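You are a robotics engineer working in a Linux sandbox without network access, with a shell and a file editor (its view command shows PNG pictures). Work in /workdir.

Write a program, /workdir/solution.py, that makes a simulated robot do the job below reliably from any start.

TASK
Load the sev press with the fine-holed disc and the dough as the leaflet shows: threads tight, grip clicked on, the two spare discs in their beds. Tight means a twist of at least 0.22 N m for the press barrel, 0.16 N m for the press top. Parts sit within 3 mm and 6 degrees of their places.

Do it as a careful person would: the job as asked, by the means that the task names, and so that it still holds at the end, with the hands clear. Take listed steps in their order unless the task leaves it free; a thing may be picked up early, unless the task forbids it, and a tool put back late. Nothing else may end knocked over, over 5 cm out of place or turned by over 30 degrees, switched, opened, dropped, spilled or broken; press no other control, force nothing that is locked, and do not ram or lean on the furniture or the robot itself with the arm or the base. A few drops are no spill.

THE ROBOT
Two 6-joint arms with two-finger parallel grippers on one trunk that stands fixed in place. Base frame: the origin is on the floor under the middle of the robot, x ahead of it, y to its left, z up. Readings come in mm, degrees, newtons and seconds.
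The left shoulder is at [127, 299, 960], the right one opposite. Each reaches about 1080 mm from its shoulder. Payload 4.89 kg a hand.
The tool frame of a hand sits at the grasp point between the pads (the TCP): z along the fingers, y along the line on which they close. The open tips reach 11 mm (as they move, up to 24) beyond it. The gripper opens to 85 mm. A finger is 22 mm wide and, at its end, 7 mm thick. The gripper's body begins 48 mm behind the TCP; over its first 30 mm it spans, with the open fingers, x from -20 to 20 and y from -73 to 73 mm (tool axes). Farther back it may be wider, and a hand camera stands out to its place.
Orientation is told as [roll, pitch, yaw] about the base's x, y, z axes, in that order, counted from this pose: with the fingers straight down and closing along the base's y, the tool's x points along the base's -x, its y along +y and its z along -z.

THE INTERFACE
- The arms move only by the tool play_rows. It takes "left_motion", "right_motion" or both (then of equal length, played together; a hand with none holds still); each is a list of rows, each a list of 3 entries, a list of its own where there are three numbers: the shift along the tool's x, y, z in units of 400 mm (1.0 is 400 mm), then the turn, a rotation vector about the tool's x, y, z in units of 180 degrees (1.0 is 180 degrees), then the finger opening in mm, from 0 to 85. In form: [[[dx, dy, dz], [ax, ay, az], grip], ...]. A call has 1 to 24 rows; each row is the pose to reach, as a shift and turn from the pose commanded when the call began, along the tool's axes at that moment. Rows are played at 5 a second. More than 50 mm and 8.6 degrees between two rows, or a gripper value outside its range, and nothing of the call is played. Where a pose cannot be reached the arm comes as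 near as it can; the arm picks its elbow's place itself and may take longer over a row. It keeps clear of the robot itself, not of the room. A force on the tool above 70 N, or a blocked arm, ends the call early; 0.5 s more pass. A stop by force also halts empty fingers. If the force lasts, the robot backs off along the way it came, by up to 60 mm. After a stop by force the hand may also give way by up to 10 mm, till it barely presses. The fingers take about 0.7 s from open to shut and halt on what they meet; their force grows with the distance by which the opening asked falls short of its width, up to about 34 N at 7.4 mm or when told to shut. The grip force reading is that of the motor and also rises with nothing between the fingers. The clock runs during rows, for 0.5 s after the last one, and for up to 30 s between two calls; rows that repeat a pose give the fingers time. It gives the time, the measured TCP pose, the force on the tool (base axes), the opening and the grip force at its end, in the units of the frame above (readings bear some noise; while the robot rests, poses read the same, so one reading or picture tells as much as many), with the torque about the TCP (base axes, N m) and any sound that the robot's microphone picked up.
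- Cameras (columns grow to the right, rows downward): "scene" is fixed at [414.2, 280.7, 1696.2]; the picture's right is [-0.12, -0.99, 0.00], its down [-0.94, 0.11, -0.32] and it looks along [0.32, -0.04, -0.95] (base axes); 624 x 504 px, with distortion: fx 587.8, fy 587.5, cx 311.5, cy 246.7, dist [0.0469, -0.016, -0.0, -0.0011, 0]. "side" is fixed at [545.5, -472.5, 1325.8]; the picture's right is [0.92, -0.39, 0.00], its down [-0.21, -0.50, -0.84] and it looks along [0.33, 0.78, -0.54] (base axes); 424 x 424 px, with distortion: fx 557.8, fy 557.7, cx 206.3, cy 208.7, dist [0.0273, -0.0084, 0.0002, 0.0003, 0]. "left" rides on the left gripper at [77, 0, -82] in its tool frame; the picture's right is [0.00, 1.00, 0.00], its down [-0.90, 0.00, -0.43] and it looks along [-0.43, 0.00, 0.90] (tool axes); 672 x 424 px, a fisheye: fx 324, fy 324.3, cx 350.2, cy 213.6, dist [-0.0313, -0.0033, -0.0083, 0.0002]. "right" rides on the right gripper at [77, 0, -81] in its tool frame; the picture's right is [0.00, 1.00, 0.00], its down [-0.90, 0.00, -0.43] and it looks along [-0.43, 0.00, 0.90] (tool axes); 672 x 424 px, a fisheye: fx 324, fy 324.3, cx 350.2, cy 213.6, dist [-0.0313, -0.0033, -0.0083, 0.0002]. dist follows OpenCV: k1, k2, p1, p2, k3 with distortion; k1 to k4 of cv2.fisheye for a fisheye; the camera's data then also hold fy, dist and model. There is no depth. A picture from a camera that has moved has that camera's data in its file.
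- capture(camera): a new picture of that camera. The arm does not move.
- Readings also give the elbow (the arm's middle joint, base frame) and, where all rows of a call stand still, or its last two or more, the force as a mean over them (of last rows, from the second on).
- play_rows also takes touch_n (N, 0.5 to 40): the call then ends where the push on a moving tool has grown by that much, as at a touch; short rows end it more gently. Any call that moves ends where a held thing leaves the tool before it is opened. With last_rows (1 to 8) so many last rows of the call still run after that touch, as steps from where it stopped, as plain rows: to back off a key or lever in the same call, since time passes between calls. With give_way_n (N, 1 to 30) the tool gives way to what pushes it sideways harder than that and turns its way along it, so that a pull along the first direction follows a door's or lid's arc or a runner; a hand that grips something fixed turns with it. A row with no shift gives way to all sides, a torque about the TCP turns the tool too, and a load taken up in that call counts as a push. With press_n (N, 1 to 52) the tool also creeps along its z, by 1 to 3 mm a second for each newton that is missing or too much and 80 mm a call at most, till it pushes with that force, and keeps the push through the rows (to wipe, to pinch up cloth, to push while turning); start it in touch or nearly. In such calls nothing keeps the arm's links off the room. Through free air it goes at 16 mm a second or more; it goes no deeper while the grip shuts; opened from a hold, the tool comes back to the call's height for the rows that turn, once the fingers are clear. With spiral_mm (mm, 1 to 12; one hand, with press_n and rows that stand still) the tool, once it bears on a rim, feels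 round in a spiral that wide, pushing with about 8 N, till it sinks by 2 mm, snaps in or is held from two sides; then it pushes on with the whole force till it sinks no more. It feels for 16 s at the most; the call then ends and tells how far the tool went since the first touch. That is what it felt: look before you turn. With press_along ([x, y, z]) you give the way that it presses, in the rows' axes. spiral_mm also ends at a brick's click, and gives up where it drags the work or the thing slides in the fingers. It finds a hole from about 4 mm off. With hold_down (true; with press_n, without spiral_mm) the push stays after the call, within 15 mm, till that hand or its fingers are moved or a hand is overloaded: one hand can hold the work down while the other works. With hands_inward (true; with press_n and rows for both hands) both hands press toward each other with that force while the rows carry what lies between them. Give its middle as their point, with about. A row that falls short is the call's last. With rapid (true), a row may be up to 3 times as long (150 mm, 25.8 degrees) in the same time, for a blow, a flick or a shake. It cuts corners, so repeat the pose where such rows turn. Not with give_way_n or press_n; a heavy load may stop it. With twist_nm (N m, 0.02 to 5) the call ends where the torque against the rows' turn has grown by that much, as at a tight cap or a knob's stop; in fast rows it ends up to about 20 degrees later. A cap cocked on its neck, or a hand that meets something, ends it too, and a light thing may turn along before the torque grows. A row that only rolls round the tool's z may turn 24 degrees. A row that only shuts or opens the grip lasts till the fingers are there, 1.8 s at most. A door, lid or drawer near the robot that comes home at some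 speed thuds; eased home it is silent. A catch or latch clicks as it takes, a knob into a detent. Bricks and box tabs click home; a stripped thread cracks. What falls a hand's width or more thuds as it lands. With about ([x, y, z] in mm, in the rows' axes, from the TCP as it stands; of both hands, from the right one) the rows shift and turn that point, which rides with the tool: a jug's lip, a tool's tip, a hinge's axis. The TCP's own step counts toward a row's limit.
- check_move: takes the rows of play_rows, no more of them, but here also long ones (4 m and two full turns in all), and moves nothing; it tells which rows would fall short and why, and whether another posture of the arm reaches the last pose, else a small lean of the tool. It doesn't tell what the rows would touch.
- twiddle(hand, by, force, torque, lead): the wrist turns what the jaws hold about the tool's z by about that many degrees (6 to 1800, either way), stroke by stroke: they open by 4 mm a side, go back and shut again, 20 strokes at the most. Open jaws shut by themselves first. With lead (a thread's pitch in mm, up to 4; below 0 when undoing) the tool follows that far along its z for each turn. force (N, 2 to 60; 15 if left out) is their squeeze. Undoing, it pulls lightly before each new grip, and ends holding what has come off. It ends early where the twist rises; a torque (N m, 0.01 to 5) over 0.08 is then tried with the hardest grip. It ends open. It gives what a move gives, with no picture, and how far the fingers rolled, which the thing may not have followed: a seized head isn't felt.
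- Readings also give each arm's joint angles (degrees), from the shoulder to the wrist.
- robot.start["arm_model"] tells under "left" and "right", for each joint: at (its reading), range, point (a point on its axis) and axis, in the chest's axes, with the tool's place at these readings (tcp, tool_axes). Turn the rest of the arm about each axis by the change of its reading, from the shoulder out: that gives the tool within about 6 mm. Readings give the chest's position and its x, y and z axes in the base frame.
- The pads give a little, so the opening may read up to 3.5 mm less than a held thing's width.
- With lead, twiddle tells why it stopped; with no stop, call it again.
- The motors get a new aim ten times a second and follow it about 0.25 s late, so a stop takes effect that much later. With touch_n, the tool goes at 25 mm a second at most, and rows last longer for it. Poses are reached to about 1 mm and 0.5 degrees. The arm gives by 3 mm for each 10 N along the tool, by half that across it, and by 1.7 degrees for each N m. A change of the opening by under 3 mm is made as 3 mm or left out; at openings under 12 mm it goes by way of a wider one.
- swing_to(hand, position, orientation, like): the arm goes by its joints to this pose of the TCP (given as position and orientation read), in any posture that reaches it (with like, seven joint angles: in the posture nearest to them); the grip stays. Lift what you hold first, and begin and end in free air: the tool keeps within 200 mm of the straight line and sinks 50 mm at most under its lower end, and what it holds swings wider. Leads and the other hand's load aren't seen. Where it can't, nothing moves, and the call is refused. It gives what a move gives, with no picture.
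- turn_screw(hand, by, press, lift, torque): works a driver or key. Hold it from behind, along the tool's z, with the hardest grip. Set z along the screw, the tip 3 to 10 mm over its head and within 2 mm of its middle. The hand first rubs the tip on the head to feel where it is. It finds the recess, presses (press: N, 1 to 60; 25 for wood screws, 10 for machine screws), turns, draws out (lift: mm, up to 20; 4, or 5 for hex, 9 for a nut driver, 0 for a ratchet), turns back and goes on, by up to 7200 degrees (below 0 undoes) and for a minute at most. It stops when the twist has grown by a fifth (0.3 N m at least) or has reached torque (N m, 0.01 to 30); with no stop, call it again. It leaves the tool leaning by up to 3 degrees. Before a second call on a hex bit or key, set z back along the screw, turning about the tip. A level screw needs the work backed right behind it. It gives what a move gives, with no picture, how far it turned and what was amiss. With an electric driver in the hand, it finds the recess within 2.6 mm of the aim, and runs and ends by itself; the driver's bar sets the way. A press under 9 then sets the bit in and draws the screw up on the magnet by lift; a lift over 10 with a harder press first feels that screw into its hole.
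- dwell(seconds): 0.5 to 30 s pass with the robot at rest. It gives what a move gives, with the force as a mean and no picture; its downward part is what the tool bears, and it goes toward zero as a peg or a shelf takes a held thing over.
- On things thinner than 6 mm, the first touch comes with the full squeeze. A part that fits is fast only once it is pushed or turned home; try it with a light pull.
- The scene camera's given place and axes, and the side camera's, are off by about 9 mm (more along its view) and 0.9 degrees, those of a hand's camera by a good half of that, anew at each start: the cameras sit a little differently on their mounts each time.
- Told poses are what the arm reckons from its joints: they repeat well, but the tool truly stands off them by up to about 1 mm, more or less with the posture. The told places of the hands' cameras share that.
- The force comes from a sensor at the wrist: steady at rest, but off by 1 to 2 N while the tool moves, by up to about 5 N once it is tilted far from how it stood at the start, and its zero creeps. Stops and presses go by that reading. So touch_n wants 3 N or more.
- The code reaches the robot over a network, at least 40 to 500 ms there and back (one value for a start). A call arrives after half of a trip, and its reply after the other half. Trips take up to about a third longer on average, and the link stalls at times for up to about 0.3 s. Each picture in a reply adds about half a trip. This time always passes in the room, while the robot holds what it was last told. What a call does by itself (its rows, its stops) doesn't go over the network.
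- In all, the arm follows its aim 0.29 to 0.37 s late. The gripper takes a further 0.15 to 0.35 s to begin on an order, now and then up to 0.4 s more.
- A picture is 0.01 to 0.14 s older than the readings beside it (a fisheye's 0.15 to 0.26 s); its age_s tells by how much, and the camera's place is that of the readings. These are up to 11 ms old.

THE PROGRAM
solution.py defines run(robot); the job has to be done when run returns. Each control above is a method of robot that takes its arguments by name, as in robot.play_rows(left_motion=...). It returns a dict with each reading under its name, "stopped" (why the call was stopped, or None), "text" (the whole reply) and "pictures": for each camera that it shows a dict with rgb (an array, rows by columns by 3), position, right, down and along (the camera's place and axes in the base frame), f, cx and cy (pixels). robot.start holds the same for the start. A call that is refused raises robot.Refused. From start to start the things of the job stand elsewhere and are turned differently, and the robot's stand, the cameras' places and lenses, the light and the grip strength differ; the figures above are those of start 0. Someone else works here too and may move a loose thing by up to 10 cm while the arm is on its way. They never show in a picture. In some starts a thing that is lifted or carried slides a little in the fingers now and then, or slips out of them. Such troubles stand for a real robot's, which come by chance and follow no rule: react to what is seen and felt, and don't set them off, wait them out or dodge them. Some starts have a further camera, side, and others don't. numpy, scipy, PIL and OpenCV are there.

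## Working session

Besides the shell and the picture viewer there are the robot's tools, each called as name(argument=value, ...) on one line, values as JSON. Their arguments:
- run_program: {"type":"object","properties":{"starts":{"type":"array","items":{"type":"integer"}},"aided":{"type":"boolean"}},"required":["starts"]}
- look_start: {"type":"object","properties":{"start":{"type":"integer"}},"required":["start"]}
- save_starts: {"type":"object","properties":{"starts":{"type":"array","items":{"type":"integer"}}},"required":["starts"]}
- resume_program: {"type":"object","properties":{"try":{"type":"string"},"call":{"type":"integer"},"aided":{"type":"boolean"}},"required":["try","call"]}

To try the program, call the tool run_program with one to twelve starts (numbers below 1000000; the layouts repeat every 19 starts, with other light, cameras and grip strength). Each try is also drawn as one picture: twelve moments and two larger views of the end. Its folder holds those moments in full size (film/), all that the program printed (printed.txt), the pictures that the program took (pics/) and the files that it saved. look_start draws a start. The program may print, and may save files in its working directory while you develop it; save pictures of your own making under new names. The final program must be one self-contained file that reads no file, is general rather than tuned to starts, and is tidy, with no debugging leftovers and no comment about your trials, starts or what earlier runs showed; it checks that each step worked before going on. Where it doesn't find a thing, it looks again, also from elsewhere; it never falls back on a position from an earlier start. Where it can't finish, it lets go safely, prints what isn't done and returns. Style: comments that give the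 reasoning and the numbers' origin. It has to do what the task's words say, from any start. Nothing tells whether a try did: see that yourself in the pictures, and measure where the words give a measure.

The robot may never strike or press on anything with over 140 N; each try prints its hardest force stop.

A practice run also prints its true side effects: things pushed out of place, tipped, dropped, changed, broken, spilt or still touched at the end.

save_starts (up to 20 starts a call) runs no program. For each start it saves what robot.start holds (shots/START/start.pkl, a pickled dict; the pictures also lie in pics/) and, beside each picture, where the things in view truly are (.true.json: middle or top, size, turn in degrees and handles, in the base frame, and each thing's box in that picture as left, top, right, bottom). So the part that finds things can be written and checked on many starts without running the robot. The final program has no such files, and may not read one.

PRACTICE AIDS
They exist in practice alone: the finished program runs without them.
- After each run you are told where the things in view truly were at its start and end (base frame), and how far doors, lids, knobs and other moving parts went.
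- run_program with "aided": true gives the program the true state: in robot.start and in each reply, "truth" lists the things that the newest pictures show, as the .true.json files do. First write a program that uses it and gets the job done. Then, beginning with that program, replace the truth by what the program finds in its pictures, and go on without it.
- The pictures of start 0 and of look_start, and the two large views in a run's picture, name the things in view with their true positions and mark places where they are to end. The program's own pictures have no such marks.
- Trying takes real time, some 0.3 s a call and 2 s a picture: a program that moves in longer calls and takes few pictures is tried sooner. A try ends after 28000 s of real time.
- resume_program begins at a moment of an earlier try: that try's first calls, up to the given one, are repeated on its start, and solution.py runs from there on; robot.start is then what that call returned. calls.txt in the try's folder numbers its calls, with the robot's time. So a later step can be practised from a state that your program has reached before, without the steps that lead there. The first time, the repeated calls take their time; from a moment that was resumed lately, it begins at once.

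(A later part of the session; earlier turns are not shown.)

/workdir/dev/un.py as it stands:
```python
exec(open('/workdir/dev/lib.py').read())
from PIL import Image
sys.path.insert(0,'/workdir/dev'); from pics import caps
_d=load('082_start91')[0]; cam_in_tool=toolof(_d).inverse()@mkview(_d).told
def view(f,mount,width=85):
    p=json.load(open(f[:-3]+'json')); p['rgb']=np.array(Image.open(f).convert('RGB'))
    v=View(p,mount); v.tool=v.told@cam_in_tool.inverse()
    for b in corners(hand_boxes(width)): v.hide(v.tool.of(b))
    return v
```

```bash
cd /workdir && cat src/d_find.py && cat src/f_scene.py
```

```text
# ---------------------------------------------------------------- finding things on the table

CELL = 2.0
GRID = np.stack(np.meshgrid(np.arange(520, 1200, CELL), np.arange(-220, 700, CELL), 0.0, indexing="ij"), -1)[:, :, 0]
# A part on its side has its axis this far from upright; plunger and grip rest on ends of unlike size.
LYING_TILT = {"barrel": 90.0, "dough": 90.0, "plunger": 98.6, "grip": 71.0}
ENDS_ALIKE = ("barrel", "dough")
LEAST_MATCH, SURE_MATCH = 0.62, 0.75  # a part matches about 0.9 of its edges, another thing's outline about half


def is_disc(part):
    return part.name.endswith("disc")


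def is_lying(part, pose):
    """Whether the part is on its side. The flat ones only ever lean on something."""
    return 45 < pose.tilt < 135 and not is_disc(part) and part is not RING


def faintness(part, pose):
    """How much less than usual the part may match: a lying plunger's steel rod mirrors the table."""
    return 0.15 * (part is PLUNGER and is_lying(part, pose))


def middle(part, pose):
    points = body(part)
    return pose.of((points.min(0) + points.max(0)) / 2)


def end_for_end(part, pose):
    """A part whose ends look alike, described with the other end as its underside."""
    return pose @ Pose(body(part)[:, 2].max() * UP, turn(vec(180, 0, 0)))


def spun_in_place(part, pose, angle):
    return pose.spun(angle).shifted(middle(part, pose) - middle(part, pose.spun(angle)))


def set_on(part, axes, z):
    """The part's pose with these axes and its lowest point at height z."""
    return Pose((z - (body(part) @ axes[2]).min() + DISC_HEIGHT * is_disc(part)) * UP, axes)  # a disc is its upper face


def resting(part, z, tilt=0.0):
    """The part at rest on a top at height z, in all its turns, 10 degrees apart."""
    period = part.period if tilt % 180 == 0 else 180 if part.name in ENDS_ALIKE else 360
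    pose = set_on(part, turn(vec(0, tilt, 0)), z) if tilt else upright(z * UP)
    return [pose.spun(yaw) for yaw in range(0, period or 1, 10)]


def table_map(views, z, measure, levels, values):
    """For each cell of the grid at height z, the mean over the views of a value given to that measure."""
    seen, total = 0.1, 0.0
    for view in views:
        pixels = view.project(GRID + z * UP)
        usable = sample(view.usable, pixels)
        total = total + usable * np.interp(sample(getattr(view, measure), pixels), levels, values)
        seen = seen + usable
    return total / seen


def likely_places(views, part, poses, count):
    """Places where the part's footprint, in one of the poses, is coloured and a band round it isn't."""
    widest = max(part.solids, key=lambda solid: np.ptp(solid[:, 0]))
    # The table's warmth stays under 0.06. Wood has 0.15 (in a glare) to 0.4, brass up to 0.7; that
    # step sets the discs off from their board. Squaring quells what only some views put in a cell.
    wood = 0.75 if is_disc(part) else 1.0
    z = poses[0].of(widest)[:, 2].mean()
    coloured = table_map(views, z, "warmth", (0.06, 0.16, 0.4, 0.6), (0, wood, wood, 1)) ** 2
    scores = []
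    for pose in poses:
        cells = (pose.of(body(part)) - middle(part, pose))[:, 1::-1] / CELL
        half = int(np.abs(cells).max()) + 8
        inside = np.zeros((2 * half + 1,) * 2, np.float32)
        cv2.fillConvexPoly(inside, cv2.convexHull(np.round(cells + half).astype(np.int32)), 1)
        band = cv2.dilate(inside, cv2.getStructuringElement(cv2.MORPH_ELLIPSE, (11, 11))) - inside
        if part is RING:  # the table shows through it
            cv2.circle(inside, (half, half), int(20 / CELL), 0, -1)
        scores.append(cv2.filter2D(coloured, -1, inside / inside.sum() - band / band.sum()))
    best, which = np.max(scores, 0), np.argmax(scores, 0)
    for _ in range(count):
        cell = np.unravel_index(best.argmax(), best.shape)
        if best[cell] < 0.05:
            return
        best[norm(GRID - GRID[cell]) < 25] = 0
        pose = poses[which[cell]]
        pose = pose.shifted((GRID[cell] - middle(part, pose)) * (1, 1, 0))
        yield pose
        if len(poses) == 36:  # a footprint hardly tells one end from the other
            yield spun_in_place(part, pose, 180)


def locate(views, part, pose, radius=9.0):
    """The part's pose near a guess, at the same height, and how well its edges match there."""
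    turns = is_lying(part, pose) or part.period and not is_disc(part)
    guesses = [spun_in_place(part, pose, angle) for angle in ((-6, -3, 0, 3, 6) if turns else (0,))]
    return fit(views, part, next(search(views, part, guesses, radius)), SLIDE_SPIN if turns else SLIDE, (3, 2, 2))


def stray_spots(views, part, table):
    """The middles of the things of the part's colour on which the views agree, largest first. The woods'
    yellowness stays under 0.3; brass has 0.4 to 0.6, the dough a little less. The grip has a redness
    of 0.3 to 0.4, the light wood 0.2."""
    cells = GRID[::2, ::2, None] + np.outer(table + np.arange(0, 160, 4), UP)
    votes = 0.0
    for view in views:
        pixels = view.project(cells.reshape(len(cells), -1, 3))
        colour = sample(view.redness + 0.13 if part is GRIP else view.yellowness, pixels)
        votes = votes + sample(view.usable, pixels) * np.interp(colour, (0.25, 0.4), (-2, 1))
    labels, count = ndimage.label(ndimage.binary_dilation(votes.reshape(cells.shape[:3]) > 1.3))
    blobs = sorted((cells[labels == n + 1] for n in range(count)), key=len, reverse=True)
    return [blob.mean(0) for blob in blobs if 25 < np.ptp(blob[:, :2], axis=0).max() < 140]


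def fallen_poses(views, part, spot, levels):
    """(match, pose), best first, for a part that has come to rest near the spot, however it lies, with
    its lowest point at one of these heights. A long part topples farther and needs finer angles."""
    size, found = np.ptp(body(part), axis=0).max(), []
    step, radius, pitch = (10, 77, 5.5) if size > 100 else (15, 50, 4.0)
    for tilt in range(0, 76 if is_disc(part) else 91 if part.name in ENDS_ALIKE else 181, step):
        yaws = np.linspace(0, 360, int(330 / step * np.sin(np.radians(tilt))) + 1, endpoint=False)
        axes = [turn(yaw * UP) @ turn(vec(0, tilt, 0)) @ turn(spin * UP)
                for yaw in yaws for spin in ((0, 20, 40) if part is RING else (0,))]
        poses = [set_on(part, R, z) for R in axes for z in levels]
        poses = [pose.shifted((spot - middle(part, pose)) * (1, 1, 0)) for pose in poses]
        guesses = itertools.islice(search(views, part, poses, radius, pitch), 4)
        found += [fit(views, part, guess, np.eye(6), (8, 5, 3, 2, 2), least_shown=0.5)[::-1] for guess in guesses]
    found = sorted(found, key=lambda candidate: -candidate[0])[:10]
    found = [settled(views, part, *candidate, levels) for candidate in found]
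    return sorted(found, key=lambda candidate: -candidate[0])


def settled(views, part, match, pose, levels):
    """Of a freely fitted pose and the nearest one that stands or lies plainly at one of the levels, the
    better one with its match. Three more freedoms raise any match by about 0.1, which is taken off.
    Where the two agree to within what a free fit errs, the part is taken to rest plainly."""
    if part.name in ENDS_ALIKE and pose.tilt > 90:
        pose = end_for_end(part, pose)
    if is_lying(part, pose):
        pose = Pose(pose.p, turn(pose.heading * UP) @ turn(vec(0, pose.tilt, 0)))
    tilt = min((0, 180, LYING_TILT.get(part.name, 90)), key=lambda tilt: abs(tilt - pose.tilt))
    axes = turn((pose.heading if tilt % 180 else pose.yaw) * UP) @ turn(vec(0, tilt, 0))
    plain = min((set_on(part, axes, z) for z in levels), key=lambda plain: abs(plain.p[2] - pose.p[2]))
    plain = locate(views, part, plain.shifted(pose.p * (1, 1, 0)))[0]
    plain, plain_match = fit(views, part, plain, SLIDE_SPIN, (2, 2), least_shown=0.5)
    agree = abs(tilt - pose.tilt) < 3.5 and norm(middle(part, plain) - middle(part, pose)) < 2
    return max(plain_match, match - 0.1), plain if agree or plain_match > match - 0.1 else pose


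def wedged_in(views, part, mouth):
    """The best pose and match of a part that sticks in a bore's mouth, at most 40 degrees from upright."""
    guesses = []
    for tilt in range(0, 41, 8):
        poses = [Pose(mouth, turn(yaw * UP) @ turn(vec(0, tilt, 0))) for yaw in range(0, 360 if tilt else 1, 20)]
        guesses.append(next(search(views, part, [pose.raised(-15) for pose in poses], 18, 3, np.eye(3))))
    return max((fit(views, part, guess, np.eye(6), (8, 5, 3, 2, 2)) for guess in guesses), key=lambda found: found[1])


def slid_to(view, part, tool, in_hand):
    """A held part's pose in the tool's axes, after it may have slid along the pads or turned on them."""
    ways, pads, believed = tool.R.T, vec(0, 0, 10), tool @ in_hand
    shifts = np.c_[ways, np.zeros((3, 3))]
    guesses = [tool @ Pose(pads, turn(vec(0, angle, 0))) @ in_hand.shifted(-pads) for angle in range(-12, 13, 2)]
    near, near_match = fit([view], part, believed, shifts, (3, 2, 2))
    seen, match = fit([view], part, next(search([view], part, guesses, 10, 1.0, ways[[0, 2]])),
                      np.vstack([shifts, np.r_[0, 0, 0, ways[1]]]), (3, 2, 2))
    if match < near_match + 0.1:
        seen, match = near, near_match
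    # One view errs by up to 2.5 mm along its rays, so only a change across them counts.
    old, new = believed.of(body(part)), seen.of(body(part))
    across = norm(np.cross(new - old, unit(old - view.camera.p))).max()
    return tool.inverse() @ seen if match > 0.7 and across > 1.6 else in_hand


def stand_in(view, guess):
    """The stand's pose and match in one view of a camera that is not yet calibrated. It may sit 20 mm
    off along its view, which puts the stand's ends a dozen pixels off."""
    pose = fit([view], STAND, next(search([view], STAND, [guess], 30, 3)), SHIFT_SPIN, (16, 12, 8, 5))[0]
    return fit([view], STAND, pose, np.eye(6))


def find_stand(views):
    """The stand's rough pose. The camera need not be calibrated, so each view judges it alone, and the
    second best counts."""
    guesses = []
    for guess in likely_places(views, STAND, resting(STAND, TABLE_HEIGHT), 4):
        pose, _ = locate(views, STAND, guess)
        guesses.append(sorted((stand_in(view, pose) for view in views), key=lambda found: found[1])[-2])
    pose, match = max(guesses, key=lambda found: found[1], default=(None, 0))
    if match < 0.8:  # turned end for end, it still matches 0.7
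        raise Trouble("the stand is not to be seen")
    return upright(pose.p, pose.yaw).at_height(TABLE_HEIGHT)


def calibrate_roughly(views, stand):
    """Finds the stand in each view alone, and then the one pose and camera mount that explain them all."""
    marks, seen = STAND.solids[0][::16], []
    for view in views:
        alone, match = stand_in(view, stand)
        if match > 0.7:
            seen.append((view, view.project(alone.of(marks))))
    if len(seen) < 4:
        raise Trouble("too few views show the stand")

    def misses(guess):
        views[0].mount[:6] = guess[4:]
        pose = stand.shifted(guess[:3]).spun(guess[3])
        return np.r_[np.ravel([view.project(pose.of(marks)) - pixels for view, pixels in seen]), guess[4:] / 10]

    best = least_squares(misses, np.zeros(10), loss="soft_l1").x
    views[0].mount[:6] = best[4:]
    return fit(views, STAND, stand.shifted(best[:3]).spun(best[3]), SHIFT_SPIN, calibrate=True)


def sightings(views, part, z, tilt=0.0):
    """(match, part, pose) for each place where the part seems to rest on a top at height z."""
    poses = resting(part, z, tilt)
    if part is LEAFLET:  # it is put up to be read from the robot's side, so it leans back from there
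        poses = [pose for pose in poses if pose.R[0, 1] > 0.7]
    for guess in likely_places(views, part, poses, 14):
        pose, match = locate(views, part, guess, 22 if part is LEAFLET else 9)  # a slope's footprint is vague
        if match > LEAST_MATCH:
            yield match, part, pose


def bleached_sightings(views, part, z):
    """A patch of sun can leave a part without colour, so this searches the whole top, tile by tile, for
    the outline of the standing part. Folds in cloth match that by up to 0.7."""
    for spot in GRID[25::30, 40::30].reshape(-1, 3):
        poses = [pose.shifted(spot) for pose in resting(part, z)]
        for guess in itertools.islice(search(views, part, poses, 43, 3), 1):
            pose, match = fit(views, part, guess, SLIDE_SPIN if part.period else SLIDE, (4, 2, 2), least_shown=0.4)
            if match > SURE_MATCH:
                yield match, part, pose


def disc_sightings(views, z):
    """From afar the fine holes hardly show, so a disc without a clear star or slots is the fine one."""
    for match, disc, pose in sightings(views, DISCS["fine-holed"], z):
        read, turned, likeness = max((read_disc(view, pose) for view in views), key=lambda guess: guess[2])
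        yield (match, read, turned) if likeness > 0.42 else (match, disc, pose)


# ---------------------------------------------------------------- room for the hand

SHOULDER = vec(60, 420, 960)  # of the left arm; this and the links' lengths are from its arm_model
FULL_STRETCH = 812.0  # upper arm and forearm are 817 together
CAMERA_BOX = ((20, -25, -125), (102, 25, -72))
WRIST_RADII = vec(80, 62, 62, 62, 62)  # round the wrist's three joints, and halfway between them
FOREARM_GAP = 85.0  # at 70, the arm takes itself to be in collision and lurches into another posture


def wrist_joints(tool):
    """The middles of the left arm's three wrist joints, from the forearm out."""
    third = tool.of((0, 0, -242))
    x, y, _ = third - SHOULDER
    swing = np.arctan2(y, x) + np.arcsin(134 / max(np.hypot(x, y), 134))
    leftward = vec(-np.sin(swing), np.cos(swing), 0)
    second = third - 100 * unit(np.cross(tool.R[:, 2], leftward))
    return np.array([second + 134 * leftward, second, third])


def stretch(tool):
    return norm(wrist_joints(tool)[0] - SHOULDER)


def forearm_gap(tool):
    """From the open gripper to the axis of the first wrist joint, whose housing ends 67 mm from its middle."""
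    first, second, _ = wrist_joints(tool)
    return gap_to(hand_boxes(85), tool.into(np.linspace(first, first + 67 * unit(first - second), 6)))


def within_reach(tool):
    """The pose, drawn towards the shoulder as far as the arm's length asks."""
    while stretch(tool) > FULL_STRETCH:
        tool = tool.shifted(2 * unit((SHOULDER - tool.p) * (1, 1, 0)))
    return tool


def can_reach(point):
    """Whether the left hand gets there, leaning as far as it does for a grasp."""
    x, y, _ = point - SHOULDER
    return stretch(Pose(point, tool_axes(np.degrees(np.arctan2(y, x)), 30))) < FULL_STRETCH


def right_hand_on(point):
    """The right tool's pose for holding an upright rod there from the side, if the arm is long enough.
    Tipped down a little, the hand reaches farther, but its fingers take up more of the rod."""
    mirrored = point * (1, -1, 1)  # the arms are mirror images
    x, y, _ = mirrored - SHOULDER
    yaw = np.degrees(np.arctan2(y, x))
    for lean in (75, 70):
        axes = tool_axes(yaw, lean)
        tool = Pose(mirrored - 15 * axes[:, 2], axes)
        if stretch(tool) < FULL_STRETCH:
            return Pose(tool.p * (1, -1, 1), tool_axes(-yaw, lean))
    return None


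def surface(part):
    """Points 6 to 8 mm apart on the walls of the part's solids."""
    points = []
    for solid in part.solids:
        rim = cv2.convexHull(solid[:, :2].astype(np.float32))[:, 0]
        rim = np.vstack([rim, rim[:1]])
        length = np.r_[0, np.cumsum(norm(np.diff(rim, axis=0)))]
        x, y = (np.interp(np.arange(0, length[-1], 6), length, column) for column in rim.T)
        low, high = solid[:, 2].min(), solid[:, 2].max()
        points += [np.c_[x, y, np.full_like(x, z)] for z in np.linspace(low, high, int((high - low) / 8) + 2)]
    return np.vstack(points)


def over_stand(stand, points, margin=0.0):
    return np.all(np.abs(stand.into(points)[..., :2]) < vec(STAND_LENGTH, STAND_WIDTH) / 2 + margin, -1)


class Scene:
    """What is known to stand where."""

    def __init__(self):
        self.table = TABLE_HEIGHT
        self.poses, self.points, self.posts = {}, {}, {}
        self.edges = np.zeros((0, 3))
        self.firm_ground = []  # where things have stood; between these places is table for sure

    def note(self, part, pose):
        self.poses[part.name] = pose
        self.points[part.name] = pose.of(LEAFLET_FACE if part is LEAFLET else surface(part))

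    def note_post(self, disc, top):
        """The board runs under the posts on which the discs were seen. It is noted 2 mm low, so that the
        fingertips may come down to it."""
        self.posts[disc.name] = top
        ends = max(itertools.product(self.posts.values(), repeat=2), key=lambda pair: norm(pair[0] - pair[1]))
        plank = np.linspace(*ends, 12)[:, None] + circle(BOARD_WIDTH / 2, BOARD_HEIGHT - POST_HEIGHT - 2, corners=16)
        posts = [post + circle(POST_RADIUS, 0, corners=16) for post in self.posts.values()]
        self.points["board"] = np.vstack([*plank, *posts])

    def forget(self, part):
        self.poses.pop(part.name, None)
        self.points.pop(part.name, None)

    def shift_table(self, rise):
        self.table += rise
        self.poses = {name: pose.raised(rise) for name, pose in self.poses.items()}

    def obstacles(self, without=()):
        skipped = [part.name for part in without]
        return np.vstack([np.zeros((0, 3))] + [p for name, p in self.points.items() if name not in skipped])

    def update(self, views, parts):
        """Finds these parts anew and gives their matches. The best are taken first, and each claims its place."""
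        found = []
        for part in itertools.filterfalse(is_disc, parts):
            for tilt in {0.0, LYING_TILT.get(part.name, 0.0)}:
                found += sightings(views, part, self.table, tilt)
            if part is not LEAFLET and not any(seen is part and match > SURE_MATCH for match, seen, _ in found):
                found += bleached_sightings(views, part, self.table)
        if any(map(is_disc, parts)):
            found += [*disc_sightings(views, self.table + POST_HEIGHT), *disc_sightings(views, self.table)]
        wanted, matches, claimed, stand = {part.name for part in parts}, {}, [], self.poses["stand"]
        self.firm_ground += list(self.points["stand"][::10])
        for match, part, pose in sorted(found, key=lambda sighting: -sighting[0]):
            place = middle(part, pose)
            free = not over_stand(stand, place) and all(norm((place - p)[:2]) > 35 for p, _ in claimed)
            free &= part is not LEAFLET or place[0] > stand.p[0]  # it stands behind the work
            if free and part.name in wanted - set(matches):
                matches[part.name] = match
                claimed.append((place, pose.of(body(part))))
                self.note(part, pose)
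                if match > SURE_MATCH:
                    self.firm_ground += list(pose.of(body(part))[::6])
                if is_disc(part) and pose.p[2] > self.table + 1 and match > SURE_MATCH:
                    self.note_post(part, pose.p)
        self.note_others(copy.deepcopy(views), [solid for _, solid in claimed] + [self.points["stand"]])
        return matches

    def note_others(self, views, known):
        """Whatever else is strongly coloured, such as folded clothes, is taken to be 45 mm high. Pale things,
        such as a saucer, show by their edges only; nothing is set down on those."""
        def cells(height, measure, levels, values):
            return GRID[::4, ::4][table_map(views, self.table + height, measure, levels, values)[::4, ::4] > 0.8]

        for view, solid in itertools.product(views, known):
            view.hide(solid)
        coloured = cells(25, "warmth", (-0.5, -0.4, 0.5, 0.6), (1, 0, 0, 1))
        self.points["other things"] = np.vstack([coloured + (self.table + z) * UP for z in (15, 30, 45)])
        for view, solid in itertools.product(views, known):
            view.hide(solid, margin=14)  # with its shadow
        self.edges = cells(5, "contrast", (0.025, 0.035), (0, 1))  # a bare table stays under 0.02

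    def claim(self, part, pose):
        """Notes a part that was taken for some other thing."""
        self.note(part, pose)
        others = self.points["other things"]
        self.points["other things"] = others[norm((others - middle(part, pose))[:, :2]) > 75]

    def inland(self, spot):
        """How far the spot lies within what is surely table. The table stands square to the robot to
        within a few degrees, that is 20 mm over this area."""
        ground = np.array(self.firm_ground)[:, :2]
        box = corners([np.array([ground.min(0) + 20, ground.max(0) - 20])])[0]
        return cv2.pointPolygonTest(cv2.convexHull(np.vstack([ground, box]).astype(np.float32)), tuple(spot[:2]), True)

    def free_places(self, part, poses):
        """(penalty, pose) for these resting poses at a few free spots of the table near the part."""
        here, places = middle(part, self.poses[part.name]) * (1, 1, 0), []
        others = self.obstacles([part])
        others, edges = cKDTree(others[others[:, 2] < self.table + 50, :2]), cKDTree(self.edges[:, :2])
        poses = [pose.shifted(-middle(part, pose) * (1, 1, 0)) for pose in poses]
        outlines = [pose.of(surface(part))[:, :2] for pose in poses]
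        for spot in sorted(GRID[::8, ::8].reshape(-1, 3), key=lambda spot: norm(spot - here)):
            inland = self.inland(spot)
            if inland < 12 or over_stand(self.poses["stand"], spot) or len(places) > 300:
                continue
            for pose, outline in zip(poses, outlines + spot[:2]):
                if others.query(outline)[0].min() > 13 and edges.query(outline)[0].min() > 4:
                    places.append((0.05 * norm(spot - here) + 0.25 * max(0, 60 - inland), pose.shifted(spot)))
        return places

    def clearance(self, tool, opening, obstacles, load=None):
        """The gap from the hand, its wrist and its load (points in the tool's axes) to the obstacles.
        The table counts too, but not for the fingertips."""
        bulk = np.array([CAMERA_BOX] if load is None else [CAMERA_BOX, (load.min(0), load.max(0))], float)
        near = tool.into(obstacles[norm(obstacles - tool.p) < 200])
        wrist = wrist_joints(tool)
        wrist = np.vstack([wrist, (wrist[1:] + wrist[:-1]) / 2])
        return min(gap_to(np.vstack([hand_boxes(opening), bulk]), near),
                   (norm(obstacles[::3, None] - wrist) - WRIST_RADII).min(initial=np.inf),
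                   tool.of(corners(bulk))[..., 2].min() - self.table,
                   (wrist[:, 2] - WRIST_RADII).min() - self.table)

    def cost(self, tool, opening, obstacles, rise):
        """How awkward a pose is, from which the hand has to rise by so much: infinite if it won't do.
        Best is an upright, unturned hand with 25 mm of room, on an arm that is neither stretched nor
        folded and doesn't stand out to the left of the table, where a wall may be."""
        wrist, reach = wrist_joints(tool), max(stretch(tool), stretch(tool.raised(rise)))
        last_joint = np.degrees(np.arccos(np.clip(unit(wrist[1] - wrist[2]) @ tool.R[:, 0], -1, 1)))
        straight = abs(unit(wrist[0] - wrist[1]) @ tool.R[:, 2]) > 0.88  # two wrist axes nearly in line
        if reach > FULL_STRETCH or stretch(tool) < 300 or max(last_joint, abs(tool.yaw)) > 162 or straight:
            return np.inf
        gap = self.clearance(tool, opening, obstacles)
        if gap < 1.5 or forearm_gap(tool) < FOREARM_GAP:
            return np.inf
        excess = max(0, reach - 785) + max(0, 380 - stretch(tool)) / 3 + max(0, wrist[0, 1] - 670)
        return 200 / min(gap, 25) + 0.6 * (180 - tool.tilt) + 0.03 * abs(tool.yaw) + 0.4 * excess

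    def clear_over(self, tool, room, opening, load=None):
        """The pose, brought within reach and so much higher that the hand has this room."""
        while self.clearance(within_reach(tool), opening, self.obstacles(), load) < room:
            tool = tool.raised(8)
        return within_reach(tool)

    def route(self, start, goal, opening, load=None):
        """Up, across and down, at the least height that leaves 15 mm of room. A leaning hand that would
        pass too near the forearm goes across upright."""
        obstacles, stops = self.obstacles(), [start, goal]
        if min(map(forearm_gap, line(start, goal, 28))) < FOREARM_GAP - 5:
            stops[1:1] = [Pose(stop.p, tool_axes(stop.yaw)) for stop in stops]
        way = [pose for leg in zip(stops, stops[1:]) for pose in line(*leg, 28)]
        lowest = max(start.p[2], goal.p[2])
        for z in np.arange(lowest, max(lowest, self.table + 330) + 1, 10):
            across = [within_reach(pose.at_height(z)) for pose in way]
            if all(self.clearance(pose, opening, obstacles, load) > 15 for pose in across):
                # Each corner is in twice, so that the arm doesn't cut it.
                return line(start, across[0], 20)[1:] + across + line(across[-1], goal, 20)
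        raise Trouble("there is no free way for the hand")
```

```bash
cd /workdir && cat tmp/edge2.py; echo ------; cat tmp/edge3.py; echo -----; cat dev/build.sh; cat dev/lib.py; nproc
```

```text
exec(open('/workdir/dev/un.py').read())
import os,time
from multiprocessing import Pool
cv2.setNumThreads(1)
def one(run):
    C=caps(run); mount=np.zeros(9); mount[6:]=OFF
    vs=[view(f,mount) for n,t,f in C[:7]]
    stand,m=calibrate_roughly(vs[:7],find_stand(vs[:4]))
    k=int(run.split('start')[1])%19
    T={t['name']:t for f in glob.glob(f'/workdir/shots/{k}/pics/*.true.json') for t in json.load(open(f))['things']}
    cen=lambda n: vec(*(T[TN.get(n,n)].get('centre') or T[TN.get(n,n)]['middle']))
    S=Scene(); S.table=stand.p[2]; S.note(STAND,stand); parts=[*DISCS.values(), RING, BARREL, DOUGH, PLUNGER, TOP, GRIP]
    t=time.process_time(); M=S.update(vs[:4],parts+[LEAFLET])
    out=[run,'%.0fs'%(time.process_time()-t),'min %.2f'%min(M.values())]
    for p in parts:
        if p.name not in M: out.append('MISSING '+p.name)
        elif norm((middle(p,S.poses[p.name])-cen(p.name))[:2])>6: out.append('WRONG '+p.name)
    for part in (RING,BARREL,PLUNGER,TOP,GRIP) if int(run[-1])%3==0 else ():
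        t=time.process_time()
        B=sorted(bleached_sightings(vs[:4],part,stand.p[2]),key=lambda s:-s[0])
        out+=['|',part.name,[round(float(m),2) for m,_,p in B if norm((p.p-cen(part.name))[:2])<6][:1],[(round(float(m),2),p.p[:2].round().tolist()) for m,_,p in B if norm((p.p-cen(part.name))[:2])>=6][:1],'%.0fs'%(time.process_time()-t)]
    return out
D=load('100_start165'); OFF=D[6]['mount'][6:]
runs=sorted(os.path.basename(r) for r in glob.glob('/workdir/runs/10[35]_*')+glob.glob('/workdir/runs/099_*'))
with Pool(2) as P:
    for r in P.imap(one,runs): print(*r,flush=True)
------
exec(open('/workdir/dev/un.py').read())
D=load('100_start165'); OFF=D[6]['mount'][6:]
ims=[]
for run,name in (('099_start171','barrel'),('099_start167','fine-holed disc')):
    C=caps(run); mount=np.zeros(9); mount[6:]=OFF
    vs=[view(f,mount) for n,t,f in C[:7]]
    stand,m=calibrate_roughly(vs[:7],find_stand(vs[:4]))
    k=int(run.split('start')[1])%19
    T={t['name']:t for f in glob.glob(f'/workdir/shots/{k}/pics/*.true.json') for t in json.load(open(f))['things']}
    t=T[TN.get(name,name)]; c=vec(*(t.get('centre') or t['middle'])); print(t)
    part=PARTS[name]; z=stand.p[2]
    if name=='barrel':
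        S=list(sightings(vs[:4],part,z,90))
        for g in likely_places(vs[:4],part,resting(part,z,90),14):
            if norm((middle(part,g)-c)[:2])<60: print('guess',middle(part,g),g.heading, locate(vs[:4],part,g)[1])
        g=resting(part,z,90)[0].spun(-13); g=g.shifted((c-middle(part,g))*(1,1,0)); tp,m=locate(vs[:4],part,g); print('from truth',m)
    else:
        S=list(disc_sightings(vs[:4],z+20))+list(disc_sightings(vs[:4],z))
        for g in likely_places(vs[:4],part,resting(part,z+20),14): print('guess',g.p, locate(vs[:4],part,g)[1])
        tp,m=locate(vs[:4],part,upright((*c[:2],z+20))); print('from truth',m,[ (r and r.name,round(l,2)) for r,_,l in (read_disc(v,tp) for v in vs[:4])])
    for m,p,pose in S: print(p.name,round(m,2),middle(p,pose),round(pose.heading))
    sc=Scene(); sc.table=z; sc.note(STAND,stand); M=sc.update(vs[:4],[*DISCS.values(), RING, BARREL, DOUGH, PLUNGER, TOP, GRIP, LEAFLET]); print(M[name],middle(part,sc.poses[name]))
    ims+=[overlay(v,[(part,tp),(part,sc.poses[name])],half=80,size=400) for v in vs[:4]]
sheet('tmp/a.png',ims,4)
-----
cd /workdir; cat src/[a-h]_*.py > solution.py; [ "$1" = dbg ] && cat dev/trace.py >> solution.py; python3 -m pyflakes solution.py 2>/dev/null; python3 -m py_compile solution.py; wc -l solution.py
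import glob,pickle,sys,json
for f in sorted(glob.glob('/workdir/src/[a-y]_*.py')): exec(compile(open(f).read(),f,'exec'))
np.set_printoptions(precision=2,suppress=True,linewidth=170)
def overlay(view,items,centre=None,half=80,size=400):
    c=view.project(items[0][1].of(np.vstack(items[0][0].solids or [r[0] for r in items[0][0].recesses]).mean(0)) if centre is None else centre); s=size/(2*half)
    M=np.array([[s,0,size/2-s*c[0]],[0,s,size/2-s*c[1]]])
    im=cv2.warpAffine((view.rgb*(.6+.4*view.usable[...,None]))[...,::-1].astype(np.uint8),M,(size,size),flags=cv2.INTER_CUBIC)
    for (part,pose),col in zip(items,itertools.cycle([(255,0,0),(0,0,255),(0,160,0)])):
        for u in view.project(view.outline(part,pose,4)[0]): cv2.circle(im,tuple(np.round((M@[*u,1])*16).astype(int)),16,col,-1,cv2.LINE_AA,4)
    return im[::-1,::-1].copy()
def sheet(name,ims,c=4):
    ims=list(ims)
    while len(ims)%c: ims.append(np.zeros_like(ims[0]))
    cv2.imwrite(name,np.vstack([np.hstack(ims[i:i+c]) for i in range(0,len(ims),c)]))
def toolof(d):
    r=d['read']; return Pose(vec(*r['left_position']),Rotation.from_euler('xyz',r['left_orientation'],degrees=True).as_matrix()@FINGERS_DOWN)
def mount0(D): return np.r_[np.zeros(6),np.mean([toolof(d).of(CAMERA_PLACE)-d['pic']['position'] for d in D if d['cam']=='left'],0)]
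def mkview(d,mount=None):
    if 'png' in d['pic']: d['pic']['rgb']=cv2.imdecode(d['pic'].pop('png'),1)
    if mount is None: mount=d['mount'].copy()
    if d['cam']!='left': return View(d['pic'],np.zeros(9))
    tool=toolof(d); v=View(d['pic'],mount)
    for b in hand_boxes(d['read']['left_grip_width']): v.hide(tool.of(list(itertools.product(*b.T))))
    return v
def tpose(t):
    if t['tilt']>45:
        R=turn(t['yaw']*UP)@turn(vec(0,90,0)); return Pose(vec(*t['centre'])-52.5*R[:,2],R)
    return upright([*t['centre'][:2],t['foot_top_z'][0]],t['yaw'])
def load(run): return pickle.load(open(glob.glob(f'/workdir/runs/{run}*/D.pkl')[0],'rb'))
def shapefit(sets,make,x,fr=SLIDE_SPIN):
    def cost(x):
        part=make(*x); r=[]
        for vs,g in sets:
            p,m=fit(vs,part,g,fr,(2,2))
            for v in vs:
                X,n=v.outline(part,p); u=v.project(X); mi,h=v.nearest_edges(u,n,2.5); k=(sample(v.usable,u[None])[0]>.99); r+=list(np.where(h>5,mi,2)[k])
        return np.mean(np.log1p((np.array(r)/.5)**2))
    x=np.array(x,float); best=cost(x); b0=best
    for st in (.8,.4,.2,.1):
        for _ in range(3):
            for i in range(len(x)):
                for s in (st,-st):
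                    y=x.copy(); y[i]+=s; c=cost(y)
                    if c<best: best,x=c,y; break
    print(x,round(b0,3),round(best,3)); return x
def loadk(k): return pickle.load(open(glob.glob(f'/workdir/runs/01[78]_start{k}/D.pkl')[0],'rb'))
def alltruth(D):
    T={}
    for d in D: T.update(d['truth'])
    return T

PARTS={p.name:p for p in [STAND,*DISCS.values(),RING,BARREL,DOUGH,PLUNGER,TOP,GRIP]}
TN={'ring':'six-sided ring','barrel':'press barrel','dough':'potato dough roll','top':'press top','grip':'wooden palm grip','stand':'sev press stand'}

class FakeRobot:
    Refused=KeyError
    def __init__(s,d): s.start={**d['read'],**{k.replace('left','right'):v for k,v in d['read'].items()}}
PARTS={p.name:p for p in [STAND,LEAFLET,RING,BARREL,DOUGH,PLUNGER,TOP,GRIP,*DISCS.values()]}
def mkjob(D,n):
    d=[d for d in D if d['n']>=n][0]; J=Job(FakeRobot(d)); d0=[x for x in D if 'star disc' in x['step']][0]
    J.scene.table=d['poses']['stand'][0][2]
    for k,p in d0['poses'].items():
        if k.endswith('disc'): J.scene.note_post(PARTS[k],p[0])
        if k!='leaflet': J.scene.firm_ground.append(middle(PARTS[k],Pose(*p)))
    for k,p in d['poses'].items():
        if k in PARTS: J.scene.note(PARTS[k],Pose(*p))
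    J.scene.firm_ground+=list(J.scene.points['stand'][::10]); J.scene.points['other things']=np.zeros((0,3))
    return J
2
```

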